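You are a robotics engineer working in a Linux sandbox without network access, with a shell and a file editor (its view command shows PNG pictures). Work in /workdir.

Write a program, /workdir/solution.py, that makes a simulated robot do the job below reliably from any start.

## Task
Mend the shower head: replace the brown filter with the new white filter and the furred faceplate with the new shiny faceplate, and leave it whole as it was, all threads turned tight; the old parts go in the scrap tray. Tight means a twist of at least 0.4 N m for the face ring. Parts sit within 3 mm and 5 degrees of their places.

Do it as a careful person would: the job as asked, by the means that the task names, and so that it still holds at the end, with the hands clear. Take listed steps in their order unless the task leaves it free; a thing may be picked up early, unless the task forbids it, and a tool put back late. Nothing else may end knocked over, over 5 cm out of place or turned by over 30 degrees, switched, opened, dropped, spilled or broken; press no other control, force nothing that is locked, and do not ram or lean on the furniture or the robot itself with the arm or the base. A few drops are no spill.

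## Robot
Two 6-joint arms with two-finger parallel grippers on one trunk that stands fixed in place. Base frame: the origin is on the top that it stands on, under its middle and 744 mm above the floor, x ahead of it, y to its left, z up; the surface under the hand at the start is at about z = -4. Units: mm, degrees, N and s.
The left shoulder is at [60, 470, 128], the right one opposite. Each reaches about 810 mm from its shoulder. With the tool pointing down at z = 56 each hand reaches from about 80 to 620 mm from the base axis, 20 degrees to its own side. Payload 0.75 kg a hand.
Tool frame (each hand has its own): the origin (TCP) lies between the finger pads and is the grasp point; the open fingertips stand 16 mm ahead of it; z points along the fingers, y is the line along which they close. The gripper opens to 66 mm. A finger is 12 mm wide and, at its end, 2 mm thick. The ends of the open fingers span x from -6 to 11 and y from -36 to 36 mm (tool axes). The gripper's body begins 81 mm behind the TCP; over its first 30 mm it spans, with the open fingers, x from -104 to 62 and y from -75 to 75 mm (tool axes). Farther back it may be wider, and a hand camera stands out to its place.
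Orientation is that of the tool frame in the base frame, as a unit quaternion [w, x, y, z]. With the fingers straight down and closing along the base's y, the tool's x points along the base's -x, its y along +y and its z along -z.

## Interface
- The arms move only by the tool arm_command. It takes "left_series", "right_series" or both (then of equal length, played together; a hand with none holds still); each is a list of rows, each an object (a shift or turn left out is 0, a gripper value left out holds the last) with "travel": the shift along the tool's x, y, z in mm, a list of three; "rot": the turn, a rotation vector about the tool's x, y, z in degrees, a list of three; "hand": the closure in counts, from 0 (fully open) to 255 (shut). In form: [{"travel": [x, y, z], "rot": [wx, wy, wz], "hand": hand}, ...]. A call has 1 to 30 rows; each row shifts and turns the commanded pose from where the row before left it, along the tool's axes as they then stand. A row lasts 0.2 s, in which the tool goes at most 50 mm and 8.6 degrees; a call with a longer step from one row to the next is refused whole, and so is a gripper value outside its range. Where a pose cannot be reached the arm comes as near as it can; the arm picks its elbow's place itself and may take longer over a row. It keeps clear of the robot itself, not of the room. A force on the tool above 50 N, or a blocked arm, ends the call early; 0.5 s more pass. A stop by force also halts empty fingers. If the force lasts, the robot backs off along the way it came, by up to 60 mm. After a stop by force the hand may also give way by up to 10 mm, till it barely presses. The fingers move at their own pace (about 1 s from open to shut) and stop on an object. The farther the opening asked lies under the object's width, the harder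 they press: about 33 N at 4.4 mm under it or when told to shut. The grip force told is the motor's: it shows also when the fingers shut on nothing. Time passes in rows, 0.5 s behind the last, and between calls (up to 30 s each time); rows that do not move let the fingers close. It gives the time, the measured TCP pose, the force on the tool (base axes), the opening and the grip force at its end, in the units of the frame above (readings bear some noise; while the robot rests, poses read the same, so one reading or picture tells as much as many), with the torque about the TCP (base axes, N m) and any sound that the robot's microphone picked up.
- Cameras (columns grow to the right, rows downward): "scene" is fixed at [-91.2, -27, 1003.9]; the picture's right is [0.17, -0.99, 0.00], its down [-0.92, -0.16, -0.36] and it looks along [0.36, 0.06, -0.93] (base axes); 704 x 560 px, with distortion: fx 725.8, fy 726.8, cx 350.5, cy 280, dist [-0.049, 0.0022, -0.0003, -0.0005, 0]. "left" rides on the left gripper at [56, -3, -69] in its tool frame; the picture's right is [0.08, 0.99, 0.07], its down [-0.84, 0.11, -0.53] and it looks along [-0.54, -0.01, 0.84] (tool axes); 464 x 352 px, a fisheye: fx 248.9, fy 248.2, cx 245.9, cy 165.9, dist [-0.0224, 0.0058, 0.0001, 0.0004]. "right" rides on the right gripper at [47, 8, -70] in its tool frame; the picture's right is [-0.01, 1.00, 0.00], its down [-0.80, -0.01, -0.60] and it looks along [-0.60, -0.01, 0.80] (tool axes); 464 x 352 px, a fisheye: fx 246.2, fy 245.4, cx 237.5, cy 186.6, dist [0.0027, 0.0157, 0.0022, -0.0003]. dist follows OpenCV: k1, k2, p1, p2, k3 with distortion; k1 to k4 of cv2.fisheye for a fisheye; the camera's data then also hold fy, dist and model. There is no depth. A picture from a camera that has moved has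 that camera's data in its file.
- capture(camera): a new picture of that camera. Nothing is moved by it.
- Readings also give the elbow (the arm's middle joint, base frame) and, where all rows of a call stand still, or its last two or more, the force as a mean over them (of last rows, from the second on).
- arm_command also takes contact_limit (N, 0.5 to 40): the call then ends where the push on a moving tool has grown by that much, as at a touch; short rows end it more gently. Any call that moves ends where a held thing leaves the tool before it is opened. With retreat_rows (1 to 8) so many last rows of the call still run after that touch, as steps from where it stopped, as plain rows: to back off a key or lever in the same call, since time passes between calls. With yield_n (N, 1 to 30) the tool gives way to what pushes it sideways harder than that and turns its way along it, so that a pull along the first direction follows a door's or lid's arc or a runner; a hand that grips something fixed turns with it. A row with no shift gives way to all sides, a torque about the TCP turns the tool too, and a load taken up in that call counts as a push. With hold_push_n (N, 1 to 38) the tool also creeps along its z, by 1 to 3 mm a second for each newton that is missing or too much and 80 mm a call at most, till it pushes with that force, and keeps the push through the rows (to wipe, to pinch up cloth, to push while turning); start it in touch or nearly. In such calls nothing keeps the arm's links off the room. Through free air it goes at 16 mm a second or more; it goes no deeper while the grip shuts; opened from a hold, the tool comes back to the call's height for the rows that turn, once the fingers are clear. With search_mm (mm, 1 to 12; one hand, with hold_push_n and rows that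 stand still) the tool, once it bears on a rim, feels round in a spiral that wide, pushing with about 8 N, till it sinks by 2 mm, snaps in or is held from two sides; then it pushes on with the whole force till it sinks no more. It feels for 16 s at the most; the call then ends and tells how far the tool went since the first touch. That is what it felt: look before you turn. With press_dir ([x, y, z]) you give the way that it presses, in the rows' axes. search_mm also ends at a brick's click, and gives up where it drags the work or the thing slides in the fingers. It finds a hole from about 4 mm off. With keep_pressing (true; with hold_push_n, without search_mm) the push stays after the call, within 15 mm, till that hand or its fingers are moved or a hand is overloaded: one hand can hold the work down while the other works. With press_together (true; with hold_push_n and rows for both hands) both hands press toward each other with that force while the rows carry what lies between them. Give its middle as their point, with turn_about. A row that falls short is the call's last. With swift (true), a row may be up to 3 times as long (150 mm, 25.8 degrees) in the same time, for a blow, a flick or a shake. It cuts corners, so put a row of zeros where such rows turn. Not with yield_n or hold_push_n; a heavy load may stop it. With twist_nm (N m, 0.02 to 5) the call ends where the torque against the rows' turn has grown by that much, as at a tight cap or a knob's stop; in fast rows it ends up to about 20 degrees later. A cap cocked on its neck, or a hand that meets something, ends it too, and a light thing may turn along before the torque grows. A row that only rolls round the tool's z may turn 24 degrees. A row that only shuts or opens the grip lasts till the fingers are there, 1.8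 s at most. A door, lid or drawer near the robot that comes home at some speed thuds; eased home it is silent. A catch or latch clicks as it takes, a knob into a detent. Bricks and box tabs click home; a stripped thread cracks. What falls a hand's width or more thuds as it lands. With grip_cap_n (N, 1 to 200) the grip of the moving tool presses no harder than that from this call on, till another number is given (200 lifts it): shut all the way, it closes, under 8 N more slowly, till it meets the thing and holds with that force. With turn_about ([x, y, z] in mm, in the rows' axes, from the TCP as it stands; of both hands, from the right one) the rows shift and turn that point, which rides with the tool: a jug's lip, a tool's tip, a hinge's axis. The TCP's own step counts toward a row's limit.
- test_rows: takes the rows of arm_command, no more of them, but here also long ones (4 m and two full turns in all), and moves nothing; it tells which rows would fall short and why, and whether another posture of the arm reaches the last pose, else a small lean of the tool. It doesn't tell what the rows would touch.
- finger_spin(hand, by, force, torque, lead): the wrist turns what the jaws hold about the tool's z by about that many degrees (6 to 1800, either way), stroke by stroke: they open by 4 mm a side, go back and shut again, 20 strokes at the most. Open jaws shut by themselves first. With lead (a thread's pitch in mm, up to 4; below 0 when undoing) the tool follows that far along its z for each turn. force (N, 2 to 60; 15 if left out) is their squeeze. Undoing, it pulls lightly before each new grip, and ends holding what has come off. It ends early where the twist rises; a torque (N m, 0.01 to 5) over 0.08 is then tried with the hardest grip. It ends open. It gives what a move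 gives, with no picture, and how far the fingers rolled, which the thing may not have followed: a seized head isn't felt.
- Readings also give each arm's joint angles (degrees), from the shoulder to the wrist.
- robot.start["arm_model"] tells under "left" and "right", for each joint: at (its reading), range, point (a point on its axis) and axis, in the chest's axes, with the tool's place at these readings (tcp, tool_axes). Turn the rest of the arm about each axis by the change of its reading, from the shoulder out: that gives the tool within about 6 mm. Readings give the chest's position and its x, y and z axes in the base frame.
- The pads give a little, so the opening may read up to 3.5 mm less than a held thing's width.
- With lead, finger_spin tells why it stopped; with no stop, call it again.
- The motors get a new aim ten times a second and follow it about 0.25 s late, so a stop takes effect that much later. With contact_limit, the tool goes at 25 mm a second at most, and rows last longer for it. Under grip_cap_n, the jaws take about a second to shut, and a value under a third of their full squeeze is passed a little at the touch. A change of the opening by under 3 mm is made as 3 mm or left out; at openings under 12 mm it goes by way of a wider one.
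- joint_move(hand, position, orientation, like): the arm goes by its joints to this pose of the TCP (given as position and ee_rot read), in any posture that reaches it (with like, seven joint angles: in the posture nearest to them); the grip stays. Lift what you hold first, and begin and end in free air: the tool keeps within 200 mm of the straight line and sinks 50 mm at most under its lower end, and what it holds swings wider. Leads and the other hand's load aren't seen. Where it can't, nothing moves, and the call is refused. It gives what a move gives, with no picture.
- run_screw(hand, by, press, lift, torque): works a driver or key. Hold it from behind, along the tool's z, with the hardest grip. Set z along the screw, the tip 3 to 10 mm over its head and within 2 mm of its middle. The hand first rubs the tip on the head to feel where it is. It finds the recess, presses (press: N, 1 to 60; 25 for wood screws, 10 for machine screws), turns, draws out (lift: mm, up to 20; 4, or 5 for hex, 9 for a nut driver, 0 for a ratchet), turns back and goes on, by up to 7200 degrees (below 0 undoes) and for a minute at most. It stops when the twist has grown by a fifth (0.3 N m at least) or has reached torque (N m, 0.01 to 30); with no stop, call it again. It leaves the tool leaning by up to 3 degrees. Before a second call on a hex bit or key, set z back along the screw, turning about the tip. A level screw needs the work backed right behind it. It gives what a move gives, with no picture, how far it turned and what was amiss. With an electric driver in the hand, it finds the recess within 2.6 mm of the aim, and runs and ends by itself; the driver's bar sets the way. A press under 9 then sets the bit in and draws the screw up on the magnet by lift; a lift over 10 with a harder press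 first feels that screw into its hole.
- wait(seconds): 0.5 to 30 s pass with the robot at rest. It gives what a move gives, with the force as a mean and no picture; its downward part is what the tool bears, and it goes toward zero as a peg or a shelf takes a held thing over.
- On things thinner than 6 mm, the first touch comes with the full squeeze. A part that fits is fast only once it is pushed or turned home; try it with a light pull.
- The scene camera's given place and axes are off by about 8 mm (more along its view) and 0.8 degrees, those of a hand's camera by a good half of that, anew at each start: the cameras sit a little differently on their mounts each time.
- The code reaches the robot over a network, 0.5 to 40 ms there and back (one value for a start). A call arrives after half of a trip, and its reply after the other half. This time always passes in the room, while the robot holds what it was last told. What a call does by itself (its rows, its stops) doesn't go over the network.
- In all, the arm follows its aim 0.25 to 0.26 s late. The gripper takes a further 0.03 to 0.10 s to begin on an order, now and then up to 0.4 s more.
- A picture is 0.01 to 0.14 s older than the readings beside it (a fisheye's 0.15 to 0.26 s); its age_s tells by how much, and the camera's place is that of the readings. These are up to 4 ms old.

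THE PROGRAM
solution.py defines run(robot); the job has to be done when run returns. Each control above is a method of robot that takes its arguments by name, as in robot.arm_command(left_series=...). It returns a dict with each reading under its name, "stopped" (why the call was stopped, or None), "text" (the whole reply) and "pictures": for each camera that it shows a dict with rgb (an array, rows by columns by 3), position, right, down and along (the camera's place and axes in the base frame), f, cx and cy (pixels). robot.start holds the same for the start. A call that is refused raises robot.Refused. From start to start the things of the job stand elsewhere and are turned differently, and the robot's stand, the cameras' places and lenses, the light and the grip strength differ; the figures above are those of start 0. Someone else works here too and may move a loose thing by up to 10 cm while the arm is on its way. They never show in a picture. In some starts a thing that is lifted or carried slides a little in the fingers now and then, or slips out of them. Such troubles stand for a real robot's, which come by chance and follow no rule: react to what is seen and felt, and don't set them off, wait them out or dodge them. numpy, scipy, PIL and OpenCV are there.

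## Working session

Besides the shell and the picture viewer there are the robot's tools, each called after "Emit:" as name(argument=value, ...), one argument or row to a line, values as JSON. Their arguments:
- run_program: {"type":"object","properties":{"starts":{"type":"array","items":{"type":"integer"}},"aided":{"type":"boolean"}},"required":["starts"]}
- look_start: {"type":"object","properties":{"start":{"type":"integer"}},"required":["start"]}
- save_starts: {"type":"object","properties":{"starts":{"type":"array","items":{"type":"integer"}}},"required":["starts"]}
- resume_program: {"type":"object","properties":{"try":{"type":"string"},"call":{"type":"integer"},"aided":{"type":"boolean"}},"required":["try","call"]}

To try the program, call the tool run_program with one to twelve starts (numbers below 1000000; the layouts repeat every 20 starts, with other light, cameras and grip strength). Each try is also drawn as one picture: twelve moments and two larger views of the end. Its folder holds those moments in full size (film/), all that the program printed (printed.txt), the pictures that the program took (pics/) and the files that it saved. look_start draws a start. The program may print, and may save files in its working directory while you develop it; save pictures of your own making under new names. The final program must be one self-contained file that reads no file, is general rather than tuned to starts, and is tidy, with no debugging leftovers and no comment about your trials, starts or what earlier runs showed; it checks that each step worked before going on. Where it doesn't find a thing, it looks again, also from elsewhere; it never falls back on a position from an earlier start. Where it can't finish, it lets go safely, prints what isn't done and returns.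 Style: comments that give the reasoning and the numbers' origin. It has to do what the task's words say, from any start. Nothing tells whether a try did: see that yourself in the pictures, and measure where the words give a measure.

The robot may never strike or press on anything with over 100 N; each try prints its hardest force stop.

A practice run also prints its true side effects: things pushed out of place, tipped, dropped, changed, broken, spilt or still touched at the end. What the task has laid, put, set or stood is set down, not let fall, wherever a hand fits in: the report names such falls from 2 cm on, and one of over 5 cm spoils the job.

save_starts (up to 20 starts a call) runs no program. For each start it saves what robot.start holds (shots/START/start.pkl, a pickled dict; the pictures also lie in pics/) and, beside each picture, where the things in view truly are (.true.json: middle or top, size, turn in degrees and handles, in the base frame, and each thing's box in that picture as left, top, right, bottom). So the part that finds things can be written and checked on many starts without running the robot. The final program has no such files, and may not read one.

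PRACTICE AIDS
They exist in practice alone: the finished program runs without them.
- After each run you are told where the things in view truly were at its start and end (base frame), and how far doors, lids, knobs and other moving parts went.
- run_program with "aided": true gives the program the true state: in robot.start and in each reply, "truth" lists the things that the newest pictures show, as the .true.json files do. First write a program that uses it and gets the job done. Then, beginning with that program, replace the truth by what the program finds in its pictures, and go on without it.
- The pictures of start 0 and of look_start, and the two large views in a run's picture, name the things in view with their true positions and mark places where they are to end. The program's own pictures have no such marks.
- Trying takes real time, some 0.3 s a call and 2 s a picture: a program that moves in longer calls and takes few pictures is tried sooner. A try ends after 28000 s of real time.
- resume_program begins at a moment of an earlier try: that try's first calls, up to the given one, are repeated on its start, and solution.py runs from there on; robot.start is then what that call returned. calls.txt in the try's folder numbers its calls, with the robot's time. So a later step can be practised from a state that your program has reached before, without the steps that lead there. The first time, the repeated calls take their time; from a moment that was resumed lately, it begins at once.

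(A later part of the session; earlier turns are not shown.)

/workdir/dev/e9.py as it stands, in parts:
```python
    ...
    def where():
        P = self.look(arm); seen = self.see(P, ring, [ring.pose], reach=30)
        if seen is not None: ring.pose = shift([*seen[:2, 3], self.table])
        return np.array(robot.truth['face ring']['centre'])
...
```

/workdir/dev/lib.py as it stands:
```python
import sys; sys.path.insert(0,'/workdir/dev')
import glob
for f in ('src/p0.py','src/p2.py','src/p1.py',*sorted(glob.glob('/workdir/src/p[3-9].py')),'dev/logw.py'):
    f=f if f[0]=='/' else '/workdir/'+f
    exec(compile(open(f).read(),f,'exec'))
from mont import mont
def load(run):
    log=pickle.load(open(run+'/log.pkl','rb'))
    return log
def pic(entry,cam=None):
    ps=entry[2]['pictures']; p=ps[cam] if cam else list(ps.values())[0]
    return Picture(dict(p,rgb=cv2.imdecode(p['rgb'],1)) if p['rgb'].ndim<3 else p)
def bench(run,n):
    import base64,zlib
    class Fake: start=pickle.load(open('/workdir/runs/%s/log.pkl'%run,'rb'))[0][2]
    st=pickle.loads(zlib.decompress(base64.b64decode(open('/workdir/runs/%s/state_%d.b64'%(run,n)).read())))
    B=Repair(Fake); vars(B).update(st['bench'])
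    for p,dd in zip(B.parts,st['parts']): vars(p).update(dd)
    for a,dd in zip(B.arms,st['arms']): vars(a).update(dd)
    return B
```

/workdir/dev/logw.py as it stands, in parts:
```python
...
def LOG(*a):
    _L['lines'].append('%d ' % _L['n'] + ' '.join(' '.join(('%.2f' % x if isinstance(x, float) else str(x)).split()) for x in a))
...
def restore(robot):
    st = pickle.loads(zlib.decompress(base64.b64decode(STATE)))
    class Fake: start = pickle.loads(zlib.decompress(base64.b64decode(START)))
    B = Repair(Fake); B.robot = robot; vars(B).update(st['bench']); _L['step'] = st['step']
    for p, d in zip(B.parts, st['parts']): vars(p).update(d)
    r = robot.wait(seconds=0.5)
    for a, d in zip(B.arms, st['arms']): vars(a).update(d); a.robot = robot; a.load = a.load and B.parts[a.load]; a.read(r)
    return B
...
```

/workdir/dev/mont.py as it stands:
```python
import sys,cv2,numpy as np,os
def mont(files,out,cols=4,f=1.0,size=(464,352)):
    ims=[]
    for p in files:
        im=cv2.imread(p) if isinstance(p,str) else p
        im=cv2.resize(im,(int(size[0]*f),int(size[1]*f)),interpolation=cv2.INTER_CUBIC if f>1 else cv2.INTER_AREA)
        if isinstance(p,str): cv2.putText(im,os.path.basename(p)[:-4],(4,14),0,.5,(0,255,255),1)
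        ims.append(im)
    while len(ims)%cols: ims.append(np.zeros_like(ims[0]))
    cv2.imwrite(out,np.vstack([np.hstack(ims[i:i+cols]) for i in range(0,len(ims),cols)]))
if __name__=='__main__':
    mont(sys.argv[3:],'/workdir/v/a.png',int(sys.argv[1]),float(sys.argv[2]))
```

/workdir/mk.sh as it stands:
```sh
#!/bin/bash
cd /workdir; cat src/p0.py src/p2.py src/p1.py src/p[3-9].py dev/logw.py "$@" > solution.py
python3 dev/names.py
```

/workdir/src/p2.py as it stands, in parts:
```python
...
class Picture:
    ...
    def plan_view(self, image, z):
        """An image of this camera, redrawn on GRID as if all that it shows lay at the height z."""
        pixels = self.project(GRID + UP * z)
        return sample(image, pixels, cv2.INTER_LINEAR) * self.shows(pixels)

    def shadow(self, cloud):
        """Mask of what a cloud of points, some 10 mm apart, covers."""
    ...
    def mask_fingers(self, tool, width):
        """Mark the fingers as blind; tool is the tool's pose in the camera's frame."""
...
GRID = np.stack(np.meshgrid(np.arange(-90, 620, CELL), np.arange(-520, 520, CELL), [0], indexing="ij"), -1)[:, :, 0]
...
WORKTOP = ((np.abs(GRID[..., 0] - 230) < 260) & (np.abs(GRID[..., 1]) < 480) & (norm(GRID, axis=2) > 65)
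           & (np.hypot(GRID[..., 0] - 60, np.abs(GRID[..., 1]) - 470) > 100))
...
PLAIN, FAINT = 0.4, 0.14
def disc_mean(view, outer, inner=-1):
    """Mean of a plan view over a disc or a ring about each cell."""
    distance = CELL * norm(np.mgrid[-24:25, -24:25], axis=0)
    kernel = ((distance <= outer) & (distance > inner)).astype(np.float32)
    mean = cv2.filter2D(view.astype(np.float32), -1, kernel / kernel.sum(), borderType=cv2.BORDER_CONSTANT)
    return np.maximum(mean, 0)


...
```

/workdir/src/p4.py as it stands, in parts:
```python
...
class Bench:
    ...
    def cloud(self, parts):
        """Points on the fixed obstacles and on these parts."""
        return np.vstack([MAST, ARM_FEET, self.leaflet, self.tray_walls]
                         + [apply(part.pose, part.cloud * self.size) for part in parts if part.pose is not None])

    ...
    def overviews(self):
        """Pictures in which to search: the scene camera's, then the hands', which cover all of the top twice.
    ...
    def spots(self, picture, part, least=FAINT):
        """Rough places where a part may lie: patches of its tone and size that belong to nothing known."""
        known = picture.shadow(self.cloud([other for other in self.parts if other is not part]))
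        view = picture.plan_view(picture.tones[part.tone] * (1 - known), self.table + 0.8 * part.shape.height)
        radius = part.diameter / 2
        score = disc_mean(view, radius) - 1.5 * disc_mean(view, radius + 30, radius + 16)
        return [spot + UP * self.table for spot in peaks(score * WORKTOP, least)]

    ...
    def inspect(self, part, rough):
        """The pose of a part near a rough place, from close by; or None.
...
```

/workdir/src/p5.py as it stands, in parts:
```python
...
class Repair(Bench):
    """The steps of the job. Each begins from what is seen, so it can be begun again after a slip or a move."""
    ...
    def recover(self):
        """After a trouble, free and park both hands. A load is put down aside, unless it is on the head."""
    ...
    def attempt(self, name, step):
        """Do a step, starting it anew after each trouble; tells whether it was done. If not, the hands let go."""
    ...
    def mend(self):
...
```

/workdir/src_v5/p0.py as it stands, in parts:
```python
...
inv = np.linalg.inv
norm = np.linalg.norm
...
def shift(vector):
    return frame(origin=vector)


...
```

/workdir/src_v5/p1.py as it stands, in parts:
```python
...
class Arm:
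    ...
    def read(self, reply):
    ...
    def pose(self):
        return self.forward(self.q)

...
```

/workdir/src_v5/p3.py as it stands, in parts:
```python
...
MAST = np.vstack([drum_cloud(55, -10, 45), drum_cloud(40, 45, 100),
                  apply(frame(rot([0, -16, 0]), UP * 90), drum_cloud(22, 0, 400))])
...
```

```bash
cd /workdir && cat dev/res.py; for f in dev/e6.py dev/e7.py dev/e16.py dev/e15.py; do echo "== $f"; cat $f; done; grep STEP runs/074_start507/log.txt; sed -n 232,256p runs/072_start507/calls.txt
```

```text
# res.py run n main.py : build solution with embedded state
import sys,pickle,base64,zlib,os
run,n,main=sys.argv[1:4]
st=pickle.load(open(f'/workdir/runs/{run}/log.pkl','rb'))[0][2]
if 'arm_model' not in st: st=pickle.load(open('/workdir/shots/0/start.pkl','rb'))
st=dict(st,pictures={c:{k:v for k,v in p.items() if k!='rgb'} for c,p in st['pictures'].items()})
open('/tmp/state.py','w').write('STATE=%r\nSTART=%r\n'%(open(f'/workdir/runs/{run}/state_{n}.b64').read(),base64.b64encode(zlib.compress(pickle.dumps(st)))))
os.system('/workdir/mk.sh /tmp/state.py '+main)
== dev/e6.py
def main(robot):
    restore(robot).mend(); LOG('END')
== dev/e7.py
def main(robot):
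    trials(restore(robot))
def trials(self):
    arm, ring = self.ring_arm, self.ring
    self.find(ring)
    target = shift(apply(self.head.pose, UP * 92 * self.size))
    self.fetch(ring, target, arms=[arm], leans=[0]); level = self.grasp(arm, ring, target, 0, 0)
    self.travel(arm, level)
    for k in range(16):
        aside = rot(UP * 137.5 * (k // 2))[:, 0] * 1.2 * (k > 5)
        for h in (32, 17, 17):
            P = self.see_load(arm)
            holes = fit(P, NEW_PLATE, self.new_plate.pose, self.size, (2, 2, 3, 0.5, 0.5, 0.1), 8)
            if holes.share > 0.87: target = shift(apply(holes.pose, UP * 20 * self.size) - UP * 11.6 * self.size)
            tool = self.aim(arm, level, shift(aside) @ target); arm.glide(shift(UP * (h - 9)) @ tool, step=4)
        o = []; lip = shift(target[:3, 3] + UP * 11.6 * self.size)
        def rel():
            P = arm.look(); holes = fit(P, NEW_PLATE, self.new_plate.pose, self.size, (2, 2, 3, 0.5, 0.5, 0.1), 8)
            return (apply(arm.pose @ ring.in_hand, UP * 11.6 * self.size) - apply(holes.pose, UP * 20 * self.size)).round(1)
        out = tool[:3, 0] * (1 if k % 2 else -1)
        def cocked(a): return lip @ frame(rot(np.cross(UP, out) * a)) @ inv(lip) @ tool
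        for z, x, a in ((7, 3, 11), (1.3, 3, 11), (1.3, -5, 11), (-3, -5, 0), (-5, -2, 0)):
            arm.glide(shift(UP * z + out * x) @ cocked(a), step=1.5, free=x > 0)
            if z < 7 and x > 0: arm.settle(shift(UP * z + out * x) @ cocked(a), 1.0, 0.6)
            o.append(rel())
        LOG('TRIAL', k % 2, *o[1:], 'IN' * int(o[-1][2] < -2))
        arm.glide(shift(UP * 21) @ tool, step=3, free=False)
    TRUE('shiny', 'body')
== dev/e16.py
import re
def rows_for(arm, poses):
    c = arm.command; rows = []
    for p in poses:
        s = inv(c) @ p; rows.append({'travel': s[:3, 3].tolist(), 'rot': rotvec(s[:3, :3]).tolist()}); c = p
    return rows
def main(robot):
    B = Repair(robot); out = []
    for arm in B.arms: arm.regain_command(); B.park(arm)
    for arm in B.arms:
        sg = np.sign(arm.shoulder[1])
        cases = [('foot', arm.shoulder * [1, 1, 0], b * -sg, 260, 60) for b in (45, 85)] + [('mast', np.zeros(3), b * sg, 220, 20) for b in (-40, 0, 50, 90)]
        for what, centre, b, r0, r1 in cases:
            if arm is B.right and (what, abs(b)) not in (('foot', 85), ('mast', 0)): continue
            for z in (20, 100, 170):
                for turn in (0, 90, 155, -90):
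                    poses = [arm.stance(centre + UP * z + rot(UP * b)[:, 0] * r, 0, turn) for r in np.linspace(r0, r1, 21)]
                    q = arm.solve(poses[0])
                    if q is None: continue
                    way = [arm.forward(arm.q + s * (q - arm.q)) for s in np.linspace(0, 1, 7)[1:-1]]
                    t = robot.test_rows(**{arm.side + '_series': rows_for(arm, way + poses)})['text']
                    out.append((arm.side, what, b, z, turn, way + poses, t))
    pickle.dump(out, open('map.pkl', 'wb'))
== dev/e15.py
def main(robot):
    B = restore(robot); _L['step'] = 'screw the face ring tight'
    B.ring.pose = shift(UP * 4) @ B.ring.pose @ frame(rot([0, 19, 0]))
    B.mend(); LOG('END'); TRUE('')
0 STEP find the things
69 STEP take the face ring off
134 STEP scrap the furred faceplate
160 STEP scrap the brown filter
209 STEP fit the white filter
283 STEP fit the shiny faceplate
315 STEP screw the face ring tight
421 STEP take the hands away
232 495.5 s arm_command
233 495.5 s capture
234 499.3 s arm_command
235 500.8 s arm_command
236 502.1 s arm_command
237 502.1 s capture
238 504.6 s arm_command
239 504.6 s capture
240 506.2 s wait
241 507.0 s joint_move
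242 508.5 s wait
243 509.2 s joint_move
244 510.8 s arm_command
245 512.5 s arm_command
246 513.8 s arm_command
247 515.6 s arm_command
248 517.5 s arm_command
249 520.5 s arm_command
250 525.2 s arm_command
251 526.6 s arm_command
252 526.6 s capture
253 531.5 s arm_command
254 531.5 s capture
255 534.0 s arm_command
256 534.0 s capture
```

```bash
cd /workdir && cat > dev/e17.py <<'EOF'
def TRUE(*a): pass
def main(robot):
    B = restore(robot); B.new_filter.pose = None; B.recover(); B.mend(); LOG('END')
EOF
python3 dev/res.py 074_start507 209 dev/e17.py
```

```text
(no output)
```

Emit:
resume_program(
  try="072_start507",
  call=239,
)

```text
start 507: the program ran to its end; ended at 1110 s after 283 calls; force stops 0; side effects: none; picture: runs/075_start507/film.png
truly, at the start (base frame, mm): white filter middle [170.0, -283.0, 22.0], turned -7.0 degrees; shiny faceplate middle [125.0, -9.0, 6.0], turned 65.0 degrees; face ring middle [222.0, -30.0, 85.0], turned -96.0 degrees; furred faceplate middle [222.0, -30.0, 96.0], turned -96.0 degrees; scrap top [139.0, 192.0, 1.0], turned -115.0 degrees; leaflet middle [425.0, -73.0, 134.0], turned -86.0 degrees; shower head body middle [222.0, -30.0, 45.0], turned -96.0 degrees; scrap tray middle [139.0, 192.0, 11.0], turned -115.0 degrees
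truly, at the end (base frame, mm): white filter middle [222.0, -30.0, 73.0], turned 4.0 degrees; shiny faceplate middle [222.0, -31.0, 96.0], turned 111.0 degrees; face ring middle [222.0, -30.0, 85.0], turned -126.0 degrees; brown filter middle [124.0, 160.0, 27.0], turned -99.0 degrees; furred faceplate middle [154.0, 224.0, 10.0], turned -140.0 degrees; scrap top [139.0, 192.0, 1.0], turned -115.0 degrees; scrap tray middle [139.0, 192.0, 11.0], turned -115.0 degrees; leaflet middle [425.0, -73.0, 134.0], turned -86.0 degrees; shower head body middle [222.0, -30.0, 45.0], turned -100.0 degrees
The white filter sits 0.8 mm from its place.
The face ring took a twist of 0.74 N m.
The shower head is mended.
```

```bash
cd /workdir && head -60 runs/075_start507/log.txt | cut -c1-190; ls runs/075_start507 | head -30 | tr '\n' ' '; cd runs/075_start507/pics && python3 ../../../dev/mont.py 4 0.9 $(ls *.png | head -16)
```

```text
11 STEP fit the white filter
14 recognised white filter [0. 0.] 0 0
60 candidate white filter [ 145. -355. -5.34]
60 way 144.19 [ inf 22.24] 22.24
63 recognised white filter [0.85] 50 (array([ 146., -358., 19.]), 0)
63 SITS white filter [ -76.75 -327.59 -52.87] 0.22 36
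63 plan white filter 25.77 right 15.00
64 way 144.19 [20.07 inf] 20.07
67 see white filter 0.88 46 [-0.64 -0.83 0.5 0.04 -0.02 0. ]
69 see white filter 0.85 45 [ 0.06 0.08 0.51 0.05 -0.07 0. ]
71 see white filter 0.85 45 [ 0.01 -0.04 0.6 -0.03 -0. -0. ]
74 closed white filter -1.57
78 see white filter 1.00 29 [ 2.14 4.43 0.8 5.75 -2.62 0.12]
80 see white filter 1.00 28 [ 0.3 -0.08 0.05 -0.04 -0.35 0.11]
82 see white filter 0.96 27 [ 0.16 -0.14 0.06 -0.17 -0.17 0.09]
89 orbit 1.50 3.55 [-0.16 0.66 1.06]
90 push 0 [-0.17 -0.09 33.88] 6.37
91 push 3 [-0.48 -0. 33.58] 13.14
92 push 6 [ 0.52 1.2 29.19] 5.05
93 push 6 [ 1.01 0.66 25.38] 11.16
94 push 6 [ 0.99 0.59 18.28] 9.07
95 push 6 [ 0.76 -0.08 10.58] 7.64
96 push 6 [0.65 0.6 4.68] 9.82
97 push 6 [0.43 0.45 1.89] 8.57
98 slid white filter True [0.43 0.45 1.79] [0. 0.]
103 recognised white filter [0.97] 34 (array([223., -30., 76.]), 0)
103 tint white filter 1.00
103 SITS white filter [0.3 0.54 4.16] 0.36 36
106 stand 0.95 79 [0.66 0.65 0.18]
109 push 0 [-0.06 0.54 8.7 ] 4.58
110 push 0 [-0.27 0.42 6.31] 11.53
111 push 3 [-0.57 -0.69 6.32] 14.70
112 push 6 [-0.57 -0.79 6.32] 14.51
113 push 9 [-0.57 -0.69 6.31] 16.39
114 push 12 [-0.67 -0.89 6.31] 21.99
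115 push 15 [-0.77 -0.89 6.31] 24.97
116 push 18 [-0.77 -0.89 6.31] 24.35
117 push 21 [-0.77 -0.89 6.31] 27.77
118 push 24 [-0.77 -0.89 6.31] 29.23
122 recognised white filter [0.95] 39 (array([223., -30., 72.]), 0)
122 tint white filter 1.00
122 SITS white filter [0.6 0.57 0.01] 0.30 2.50
122 STEP fit the shiny faceplate
124 recognised shiny faceplate [0.16 0.27] 0 0
126 candidate shiny faceplate [125. -12.5 -5.34]
129 recognised shiny faceplate [1.] 74 (array([127., -10., 4.]), 0)
129 SITS shiny faceplate [-96.29 21.02 -90.12] 0.14 2
129 plan shiny faceplate 6.13 right 0.00
132 see shiny faceplate 1.00 74 [ 0.42 -1.3 -0.03 -0.01 -0. 0.01]
134 see shiny faceplate 1.00 74 [ 0.17 0.53 0.11 -0.03 -0.01 0.02]
136 see shiny faceplate 1.00 74 [ 0.37 -0.25 0.19 -0.05 -0.02 0.03]
139 closed shiny faceplate -1.87
143 see shiny faceplate 1.00 72 [ 0.26 -0.18 0.91 -0.13 0.2 0.01]
145 see shiny faceplate 1.00 72 [-0.02 -0.03 0.03 -0.03 0.04 0.01]
147 see shiny faceplate 1.00 72 [-0. 0.01 -0.02 -0.01 0.01 0.01]
152 slid shiny faceplate True [ 0.34 -0.37 -0.05] [0.34 0.52]
156 recognised shiny faceplate [1.] 74 (array([224., -31., 94.]), 1)
156 SITS shiny faceplate [ 0.67 -0.12 -0.46] 0.58 2
156 STEP screw the face ring tight
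156 SITS face ring [ -63.31 -130.1 -80.81] 0.11 15
calls.txt film film.png fit_0063_white_filter.jpg fit_0067_white_filter.jpg fit_0069_white_filter.jpg fit_0071_white_filter.jpg fit_0078_white_filter.jpg fit_0080_white_filter.jpg fit_0082_white_filter.jpg fit_0103_white_filter.jpg fit_0106_stand.jpg fit_0122_white_filter.jpg fit_0129_shiny_faceplate.jpg fit_0132_shiny_faceplate.jpg fit_0134_shiny_faceplate.jpg fit_0136_shiny_faceplate.jpg fit_0143_shiny_faceplate.jpg fit_0145_shiny_faceplate.jpg fit_0147_shiny_faceplate.jpg fit_0156_shiny_faceplate.jpg fit_0159_shiny_faceplate.jpg fit_0161_face_ring.jpg fit_0163_face_ring.jpg fit_0165_face_ring.jpg fit_0172_face_ring.jpg fit_0174_face_ring.jpg fit_0176_face_ring.jpg fit_0193_face_ring.jpg fit_0193_stand.jpg 
```

View /workdir/v/a.png

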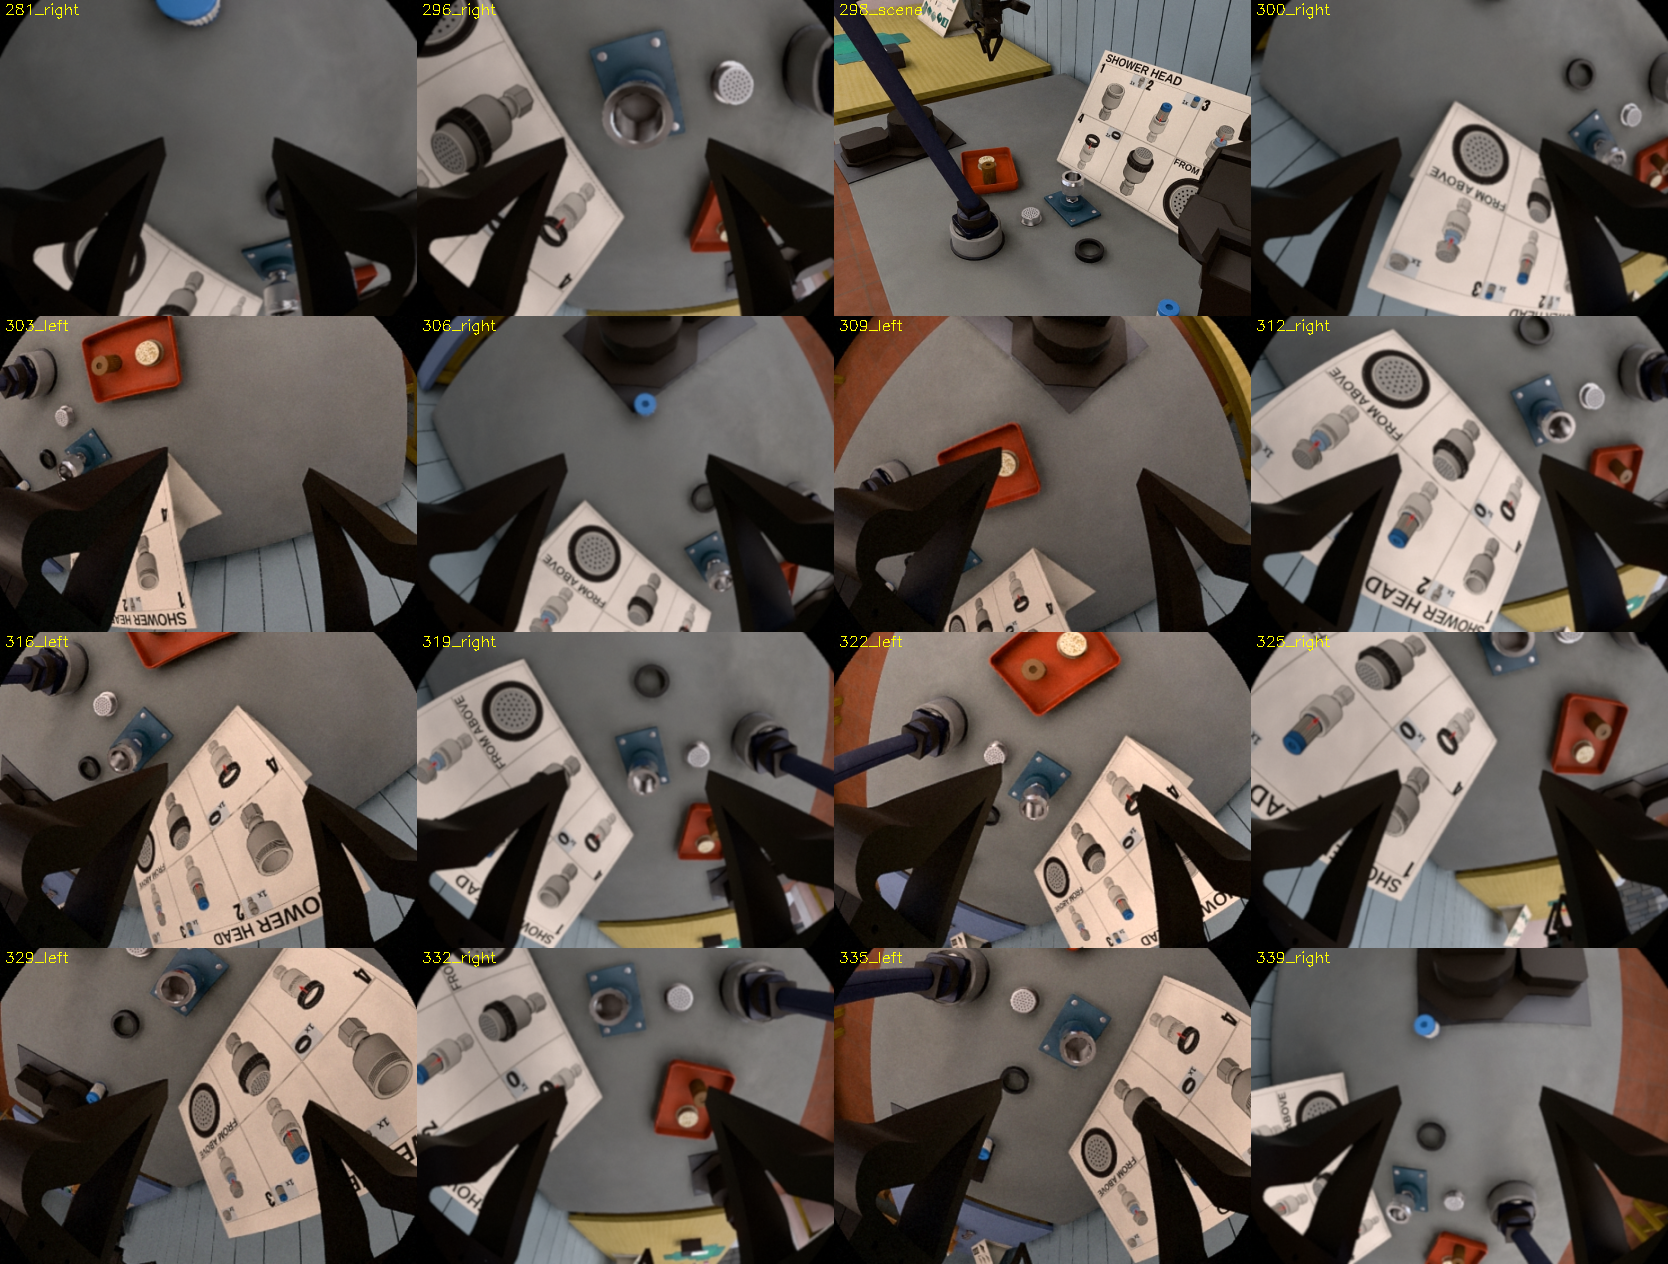

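```bash
cd /workdir && cat > dev/t_mask.py <<'EOF'
exec(open('/workdir/dev/lib.py').read())
B=bench('074_start507',209); log=load('/workdir/runs/075_start507')
B.new_filter.pose=shift([144,-358,B.table])
FEET=ARM_FEET
for n,e in enumerate(log[:62]):
    if e[0]!='capture':
        for a in B.arms:
            if a.side+'_position' in e[2]: a.read(e[2])
        continue
    cam=e[1]['camera']; p=pic(e,cam)
    if cam=='scene': p.pose[:3,3]-=B.scene_error
    else:
        a=getattr(B,cam); p.pose=a.pose@a.mount; p.mask_fingers(inv(a.mount),a.width)
    out=[]
    for part in (B.new_filter,B.new_plate,B.ring,B.old_plate,B.old_filter):
        r=[]
        for ARM_FEET in (FEET,FEET[:0]):
            known = p.shadow(B.cloud([o for o in B.parts if o is not part]))
            view = p.plan_view(p.tones[part.tone] * (1 - known), B.table + 0.8 * part.shape.height)
            radius = part.diameter / 2
            score = (disc_mean(view, radius) - 1.5 * disc_mean(view, radius + 30, radius + 16))*WORKTOP*(np.abs(GRID[...,1])>300)*(GRID[...,0]<260)
            r.append('%.2f'%score.max())
        out.append(part.tone[:5]+' '+'/'.join(r))
    print(n,cam[:4],*out)
EOF
python3 dev/t_mask.py
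```

```text
14 righ blue 0.00/0.00 speck 0.19/0.53 black 0.00/0.19 cream 0.12/0.11 brown 0.00/0.00
16 scen blue 0.00/0.89 speck 0.29/0.30 black 0.02/0.43 cream 0.15/0.10 brown 0.37/0.28
18 righ blue 0.00/0.00 speck 0.09/0.09 black 0.01/0.01 cream 0.03/0.03 brown 0.00/0.00
21 left blue 0.00/0.00 speck 0.37/0.64 black 0.01/0.67 cream 0.15/0.21 brown 0.00/0.40
24 righ blue 0.40/0.93 speck 0.16/0.30 black 0.07/0.32 cream 0.06/0.00 brown 0.00/0.11
27 left blue 0.00/0.00 speck 0.25/0.31 black 0.05/0.20 cream 0.04/0.01 brown 0.00/0.11
30 righ blue 0.00/0.00 speck 0.06/0.13 black 0.00/0.00 cream 0.23/0.22 brown 0.00/0.00
33 left blue 0.00/0.00 speck 0.25/0.60 black 0.00/0.24 cream 0.04/0.03 brown 0.00/0.00
36 righ blue 0.00/0.00 speck 0.25/0.63 black 0.00/0.56 cream 0.10/0.08 brown 0.00/0.00
39 left blue 0.00/0.00 speck 0.20/0.20 black 0.03/0.03 cream 0.04/0.04 brown 0.00/0.00
42 righ blue 0.00/0.00 speck 0.11/0.43 black 0.06/0.51 cream 0.06/0.18 brown 0.04/0.12
45 left blue 0.00/0.54 speck 0.29/0.51 black 0.08/0.40 cream 0.04/0.10 brown 0.00/0.18
48 righ blue 0.00/0.00 speck 0.22/0.55 black 0.00/0.52 cream 0.08/0.18 brown 0.00/0.20
51 left blue 0.00/0.46 speck 0.36/0.35 black 0.15/0.62 cream 0.03/0.06 brown 0.00/0.29
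54 righ blue 0.28/0.97 speck 0.13/0.33 black 0.00/0.14 cream 0.07/0.00 brown 0.00/0.28
57 left blue 0.00/0.00 speck 0.16/0.32 black 0.01/0.33 cream 0.05/0.00 brown 0.00/0.19
60 righ blue 0.53/0.66 speck 0.26/0.32 black 0.08/0.13 cream 0.13/0.05 brown 0.00/0.14
```

```bash
cd /workdir && python3 - <<'EOF'
import sys; sys.path.insert(0,'dev'); from doc import Doc
with Doc('src/p4.py') as e:
    e.r('''    def cloud(self, parts):
        """Points on the fixed obstacles and on these parts."""
        return np.vstack([MAST, ARM_FEET, self.leaflet, self.tray_walls]
''','''    def cloud(self, parts, feet=True):
        """Points on the fixed obstacles and on these parts."""
        return np.vstack([MAST, self.leaflet, self.tray_walls] + [ARM_FEET] * feet
''')
    e.r('''        known = picture.shadow(self.cloud([other for other in self.parts if other is not part]))
''','''        others = [other for other in self.parts if other is not part]
        # The arms' feet are black, so blue that shows against them is something that stands before them.
        known = picture.shadow(self.cloud(others, feet=part.tone != "blue"))
''')
EOF
cat > dev/t_mask2.py <<'EOF'
exec(open('/workdir/dev/lib.py').read())
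B=bench('074_start507',209); log=load('/workdir/runs/075_start507')
B.new_filter.pose=shift([144,-358,B.table])
NEW=WORKTOP; OLDW=((np.abs(GRID[..., 0] - 230) < 260) & (np.abs(GRID[..., 1]) < np.where(GRID[..., 0] < 175, 362, 460)) & (norm(GRID, axis=2) > 65))
from collections import Counter
C=Counter()
for n,e in enumerate(log[:62]):
    if e[0]!='capture':
        for a in B.arms:
            if a.side+'_position' in e[2]: a.read(e[2])
        continue
    if n==14: continue
    cam=e[1]['camera']; p=pic(e,cam)
    if cam=='scene': p.pose[:3,3]-=B.scene_error
    else:
        a=getattr(B,cam); p.pose=a.pose@a.mount; p.mask_fingers(inv(a.mount),a.width)
    near=norm(GRID-p.pose[:3,3],axis=2)<2.3*p.focal[0]
    for part in (B.new_filter,B.new_plate,B.ring,B.old_plate,B.old_filter):
        for tag,WORKTOP in (('old',OLDW),('new',NEW),('near',NEW&near)):
            for least in (PLAIN,FAINT):
                for s in B.spots(p,part,least): C[part.tone,tag,least,norm(s[:2]-part.pose[:2,3])<45]+=1
for part in (B.new_filter,B.new_plate,B.ring,B.old_plate,B.old_filter):
    print(part.tone,*['| %s plain %d true %d false, faint %d/%d'%(t,*[C[part.tone,t,l,b] for l in (PLAIN,FAINT) for b in (True,False)]) for t in ('old','new','near')])
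EOF
python3 dev/t_mask2.py; python3 - <<'EOF'
import pickle,glob
for s in range(20):
    p=pickle.load(open(f'/workdir/shots/{s}/start.pkl','rb'))['pictures']
    print(s,p['scene']['f'],p['scene']['position'],p['left']['f'],p['right']['f'])
EOF
```

```text
blue | old plain 6 true 0 false, faint 6/2 | new plain 6 true 0 false, faint 6/2 | near plain 6 true 0 false, faint 6/2
speckled | old plain 14 true 16 false, faint 14/50 | new plain 14 true 16 false, faint 14/50 | near plain 14 true 9 false, faint 14/50
black | old plain 12 true 7 false, faint 13/31 | new plain 12 true 7 false, faint 13/31 | near plain 10 true 5 false, faint 11/31
cream | old plain 7 true 4 false, faint 7/50 | new plain 7 true 4 false, faint 7/50 | near plain 7 true 3 false, faint 7/45
brown | old plain 9 true 1 false, faint 10/4 | new plain 9 true 1 false, faint 10/4 | near plain 7 true 1 false, faint 8/3
0 725.8 [ -91.2  -27.  1003.9] 248.9 246.2
1 725.8 [ -32.4 -159.6  936.3] 240.3 256.9
2 737.9 [-149.2 -124.4  996.4] 249.4 238.1
3 740.4 [-37.3 118.8 942.5] 233.2 242.5
4 669.8 [ 44.  -22.5 974.6] 249.5 230.3
5 608.4 [  14.9 -128.1 1015.7] 252.1 242.5
6 612.4 [-166.1 -313.6  888.2] 253.5 254.6
7 685.6 [ -66.3 -122.6  983.9] 256.1 246.7
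8 733.0 [-169.6   -3.  1001.4] 241.3 222.5
9 711.5 [-151.4 -182.8  875. ] 234.7 243.4
10 740.4 [ -98.5   18.3 1348. ] 249.9 249.9
11 693.7 [ -48.   -47.9 1069.4] 247.5 245.7
12 770.4 [-262.4 -411.7  719.2] 240.3 228.3
13 536.0 [ -82.8 -192.4  999.2] 247.1 234.2
14 700.6 [-55.6 273.4 986.2] 236.7 228.8
15 677.0 [ 19.3 108.6 932.8] 242.8 249.0
16 740.4 [-364.7  720.2  940.3] 237.2 232.9
17 582.1 [ -55.  -170.8 1009.2] 227.7 248.5
18 409.9 [ -42.3  -46.8 1068.8] 239.0 233.6
19 648.9 [ 124.3 -300.1  970.5] 255.7 248.2
```

```bash
cd /workdir && cat > dev/e18.py <<'EOF'
import copy
def main(robot):
    B = Repair(robot); B.attempt('survey', B.survey)
    for overview in B.overviews():
        for part in (B.new_plate, B.ring, B.new_filter, B.old_plate, B.old_filter):
            twin = copy.copy(part); twin.pose = None
            for rough in B.spots(overview, twin, PLAIN):
                LOG('candidate', part.name, rough)
                try:
                    pose = B.inspect(twin, rough)
                    if pose is not None: print('FALSE', part.name, pose[:3, 3].round(), part.pose[:3, 3].round())
                except Exception as t:
                    print('TROUBLE', part.name, rough, t); LOG('TROUBLE', t); B.recover()
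    LOG('END')
EOF
./mk.sh dev/notrue.py dev/e18.py
```

```text
undefined STATE restore
undefined START Fake
```

Emit:
run_program(
  starts=[507,502,516,518],
  aided=true,
)

```text
start 507: the program ran to its end; ended at 734 s after 241 calls; force stops 0; side effects: none; picture: runs/076_start507/film.png
truly, at the start (base frame, mm): white filter middle [170.0, -283.0, 22.0], turned -7.0 degrees; shiny faceplate middle [125.0, -9.0, 6.0], turned 65.0 degrees; face ring middle [222.0, -30.0, 85.0], turned -96.0 degrees; furred faceplate middle [222.0, -30.0, 96.0], turned -96.0 degrees; scrap top [139.0, 192.0, 1.0], turned -115.0 degrees; leaflet middle [425.0, -73.0, 134.0], turned -86.0 degrees; shower head body middle [222.0, -30.0, 45.0], turned -96.0 degrees; scrap tray middle [139.0, 192.0, 11.0], turned -115.0 degrees
truly, at the end (base frame, mm): white filter middle [170.0, -283.0, 22.0], turned -7.0 degrees; shiny faceplate middle [125.0, -9.0, 6.0], turned 65.0 degrees; face ring middle [222.0, -30.0, 85.0], turned -96.0 degrees; furred faceplate middle [222.0, -30.0, 96.0], turned -96.0 degrees; scrap top [139.0, 192.0, 1.0], turned -115.0 degrees; shower head body middle [222.0, -30.0, 45.0], turned -96.0 degrees; scrap tray middle [139.0, 192.0, 11.0], turned -115.0 degrees; leaflet middle [468.0, -58.0, 134.0], turned -77.0 degrees

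start 502: the program ran to its end; ended at 515 s after 198 calls; force stops 0; side effects: none; picture: runs/076_start502/film.png
truly, at the start (base frame, mm): white filter middle [226.0, -263.0, 18.0], turned 164.0 degrees; shiny faceplate middle [170.0, -346.0, 2.0], turned 48.0 degrees; face ring middle [223.0, -14.0, 81.0], turned -87.0 degrees; furred faceplate middle [223.0, -14.0, 91.0], turned -87.0 degrees; scrap top [75.0, 242.0, -4.0], turned -102.0 degrees; leaflet middle [428.0, -42.0, 124.0], turned -99.0 degrees; shower head body middle [223.0, -14.0, 41.0], turned -87.0 degrees
truly, at the end (base frame, mm): white filter middle [226.0, -263.0, 18.0], turned 164.0 degrees; shiny faceplate middle [170.0, -346.0, 2.0], turned 48.0 degrees; face ring middle [223.0, -14.0, 81.0], turned -87.0 degrees; furred faceplate middle [223.0, -14.0, 91.0], turned -87.0 degrees; scrap top [75.0, 242.0, -4.0], turned -102.0 degrees; scrap tray middle [75.0, 242.0, 6.0], turned -102.0 degrees; shower head body middle [223.0, -14.0, 41.0], turned -87.0 degrees; leaflet middle [428.0, -42.0, 124.0], turned -99.0 degrees
FALSE shiny faceplate [219.  50.  16.] [ 169. -347.  -11.]

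start 516: the program ran to its end; ended at 496 s after 191 calls; force stops 0; side effects: none; picture: runs/076_start516/film.png
truly, at the start (base frame, mm): white filter middle [299.0, -221.0, 21.0], turned -175.0 degrees; shiny faceplate middle [155.0, -79.0, 3.0], turned 84.0 degrees; face ring middle [302.0, -25.0, 90.0], turned -97.0 degrees; furred faceplate middle [302.0, -25.0, 102.0], turned -97.0 degrees; scrap top [179.0, 240.0, -3.0], turned -113.0 degrees; shower head body middle [302.0, -25.0, 46.0], turned -97.0 degrees; leaflet middle [548.0, 8.0, 132.0], turned -92.0 degrees; scrap tray middle [179.0, 240.0, 7.0], turned -113.0 degrees
truly, at the end (base frame, mm): white filter middle [299.0, -221.0, 21.0], turned -175.0 degrees; shiny faceplate middle [155.0, -79.0, 3.0], turned 84.0 degrees; face ring middle [302.0, -25.0, 90.0], turned -97.0 degrees; furred faceplate middle [302.0, -25.0, 102.0], turned -97.0 degrees; scrap top [179.0, 240.0, -3.0], turned -113.0 degrees; scrap tray middle [179.0, 240.0, 7.0], turned -113.0 degrees; shower head body middle [302.0, -25.0, 46.0], turned -97.0 degrees

start 518: the program ran to its end; ended at 322 s after 148 calls; force stops 0; side effects: none; picture: runs/076_start518/film.png
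truly, at the start (base frame, mm): white filter middle [193.0, -168.0, 20.0], turned -144.0 degrees; shiny faceplate middle [59.0, -245.0, 4.0], turned 86.0 degrees; face ring middle [208.0, -48.0, 81.0], turned -94.0 degrees; furred faceplate middle [208.0, -48.0, 92.0], turned -94.0 degrees; scrap top [205.0, 128.0, -2.0], turned -142.0 degrees; shower head body middle [208.0, -48.0, 42.0], turned -94.0 degrees; leaflet middle [490.0, 44.0, 133.0], turned -92.0 degrees
truly, at the end (base frame, mm): white filter middle [193.0, -168.0, 20.0], turned -144.0 degrees; shiny faceplate middle [59.0, -245.0, 4.0], turned 86.0 degrees; face ring middle [208.0, -48.0, 81.0], turned -94.0 degrees; furred faceplate middle [208.0, -48.0, 92.0], turned -94.0 degrees; scrap top [205.0, 128.0, -2.0], turned -142.0 degrees; scrap tray middle [205.0, 128.0, 9.0], turned -142.0 degrees; shower head body middle [208.0, -48.0, 42.0], turned -94.0 degrees
TROUBLE shiny faceplate [ 180.   -477.5    -4.46] the right arm fell short of its way
```

```bash
cd /workdir && cat > /tmp/t.py <<'EOF'
exec(open('/workdir/dev/lib.py').read())
log=load('/workdir/runs/076_start507'); last=None
for n,e in enumerate(log):
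    if e[0]=='capture':
        for t in e[2].get('truth') or []:
            if t['name']=='leaflet' and t['centre']!=last: print(n,e[1],t['centre'],t['yaw'],t.get('size')); last=t['centre']
EOF
python3 /tmp/t.py; sed -n '/candidate/,$p' runs/076_start507/log.txt | cut -c1-150 | grep -v "recognised.* 0 0$"; echo; grep -B4 -A3 "array" runs/076_start502/log.txt | cut -c1-150 | tail -50; grep -B4 -A1 TROUBLE runs/076_start518/log.txt | cut -c1-300
```

```text
5 {'camera': 'left'} [425.0, -73.0, 134.0] -86.0 [436.0, 200.0, 276.0]
81 {'camera': 'right'} [459.0, -63.0, 134.0] -80.0 [436.0, 200.0, 276.0]
123 {'camera': 'right'} [461.0, -61.0, 134.0] -79.0 [436.0, 200.0, 276.0]
144 {'camera': 'right'} [465.0, -60.0, 134.0] -78.0 [436.0, 200.0, 276.0]
150 {'camera': 'right'} [467.0, -59.0, 134.0] -78.0 [436.0, 200.0, 276.0]
195 {'camera': 'right'} [468.0, -58.0, 134.0] -77.0 [436.0, 200.0, 276.0]
60 candidate white filter [ 185. -277.5 -4.79]
63 recognised white filter [0.72 0.55 0.28] 42 (array([ 171., -284., 20.]), 0)
66 candidate shiny faceplate [127.5 -15. -4.79]
69 recognised shiny faceplate [1.] 74 (array([126., -10., 4.]), 0)
72 candidate face ring [ 290. -377.5 -4.79]
78 candidate shiny faceplate [ 487.5 -247.5 -4.79]
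81 recognised shiny faceplate [0. 0.31 0.19 0.64] 75 (array([ 489., -249., 15.]), 89)
81 way 144.80 [29.13 inf] 25.95
89 candidate shiny faceplate [ 52.5 -317.5 -4.79]
96 candidate furred faceplate [ 410. -267.5 -4.79]
109 candidate face ring [440. 472.5 -4.79]
116 candidate shiny faceplate [ 390. -255. -4.79]
119 recognised shiny faceplate [0.24 0.34 0.3 0.64] 75 (array([ 412., -284., 20.]), 93)
123 recognised shiny faceplate [0.28 0.35 0.34 0.75] 89 (array([ 415., -274., 22.]), 100)
123 way 144.80 [inf inf] 23.63
128 recognised shiny faceplate [0.24 0.3 0.31 0.57] 29 (array([ 446., -246., 21.]), 101)
128 recognised shiny faceplate [0.26 0.33 0.28 0.61] 46 (array([ 424., -278., 15.]), 103)
128 candidate furred faceplate [ 410. -267.5 -4.79]
136 candidate shiny faceplate [ 450. -325. -4.79]
140 recognised shiny faceplate [0.26 0.44 0.32 0.62] 29 (array([ 416., -266., 15.]), 100)
140 way 144.80 [ inf 29.52] 27.94
144 recognised shiny faceplate [0.24 0.35 0.28 0.77] 91 (array([ 418., -271., 17.]), 96)
144 recognised shiny faceplate [0.26 0.36 0.31 0.75] 89 (array([ 417., -266., 16.]), 96)
144 way 144.80 [ inf 27.3] 8.26
150 candidate shiny faceplate [ 487.5 -360. -4.79]
150 way 144.80 [27.96 inf] 20.69
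155 candidate face ring [407.5 425. -4.79]
167 candidate shiny faceplate [ 475. -335. -4.79]
171 way 144.80 [inf inf] 8.11
177 candidate shiny faceplate [ 477.5 -322.5 -4.79]
181 candidate face ring [427.5 262.5 -4.79]
183 way 144.80 [ inf 16.18] 16.18
186 candidate furred faceplate [ 427.5 -287.5 -4.79]
186 way 144.80 [15.46 inf] 15.46
191 recognised furred faceplate [0.33 0.43 0.43 0.5 ] 28 (array([ 430., -270., 5.]), 180)
191 recognised furred faceplate [0.35 0.42 0.4 0.58] 37 (array([ 417., -274., 18.]), 106)
191 way 144.80 [inf inf] 23.97
195 way 144.80 [inf inf] 29.81
198 candidate shiny faceplate [ 395. -255. -4.79]
201 candidate furred faceplate [ 22.5 177.5 -4.79]
206 candidate furred faceplate [ 417.5 -262.5 -4.79]
218 candidate shiny faceplate [ 212.5 -105. -4.79]
221 candidate furred faceplate [ 427.5 -262.5 -4.79]
221 way 144.80 [inf inf] 24.81
229 candidate shiny faceplate [225. 52.5 -4.79]
232 recognised shiny faceplate [0.27 0.48 0.27 0.61] 51 (array([230., 38., 6.]), 180)
232 recognised shiny faceplate [0.28 0.46 0.27 0.63] 40 (array([230., 52., 16.]), 101)
236 recognised shiny faceplate [0. 0.47 0. 0.64] 41 (array([234., 51., 18.]), 103)
241 recognised shiny faceplate [0.16 0.45 0.23 0.67] 42 (array([231., 41., 16.]), 110)
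241 END

53 calib 9 [ 0.76 0.38 0.4 -0.84 -1.53 1.84] [221.98 -15.84 -10.69] 0.958
57 tray [ 79.77 231.43] 78.11 [179.36 137.25]
59 tray [ 76.4 240.8] 77.83 [182.14 138.39]
61 candidate white filter [ 232.5 -267.5 -10.69]
64 recognised white filter [0.78] 45 (array([ 225., -264., 15.]), 0)
67 candidate shiny faceplate [ 175. -330. -10.69]
70 recognised shiny faceplate [1.] 74 (array([ 169., -347., -1.]), 0)
73 candidate face ring [225. 412.5 -10.69]
76 recognised face ring [0. 0. 0. 0.] 0 0
86 candidate shiny faceplate [487.5 315. -10.69]
--
155 recognised face ring [0. 0. 0. 0.] 0 0
159 candidate shiny faceplate [-27.5 320. -10.69]
164 recognised shiny faceplate [0. 0.17 0. 0.39] 0 0
170 candidate shiny faceplate [222.5 -92.5 -10.69]
173 recognised shiny faceplate [0.24 0.13 0.24 0.57] 69 (array([222., -91., 6.]), 121)
177 recognised shiny faceplate [0.18 0.17 0.22 0.46] 0 0
182 candidate shiny faceplate [212.5 67.5 -10.69]
185 recognised shiny faceplate [0.26 0.23 0.24 0.45] 0 0
185 recognised shiny faceplate [0.26 0.19 0.26 0.63] 74 (array([213., 61., 7.]), 119)
189 recognised shiny faceplate [0. 0.18 0.26 0.63] 74 (array([215., 54., 11.]), 95)
194 recognised shiny faceplate [0.2 0.17 0.23 0.64] 75 (array([218., 59., 14.]), 107)
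194 candidate shiny faceplate [ 62.5 70. -10.69]
198 recognised shiny faceplate [0. 0.17 0.24 0.41] 0 0
198 END
110 candidate shiny faceplate [ 180. -477.5 -4.46]
114 recognised shiny faceplate [0. 0.18 0. 0.73] 86 (array([ 165., -483., 21.]), 92)
114 way 143.50 [ inf 18.22] 18.22
117 ! arm_command 245.40 {'right hand out of reach, approached as far as the arm can': "row 5 (row 5: the arm would meet the robot's body; short by 5.0 mm and 0.0 degrees)"}
117 TROUBLE the right arm fell short of its way
123 way 143.50 [19.13 inf] 19.13
```

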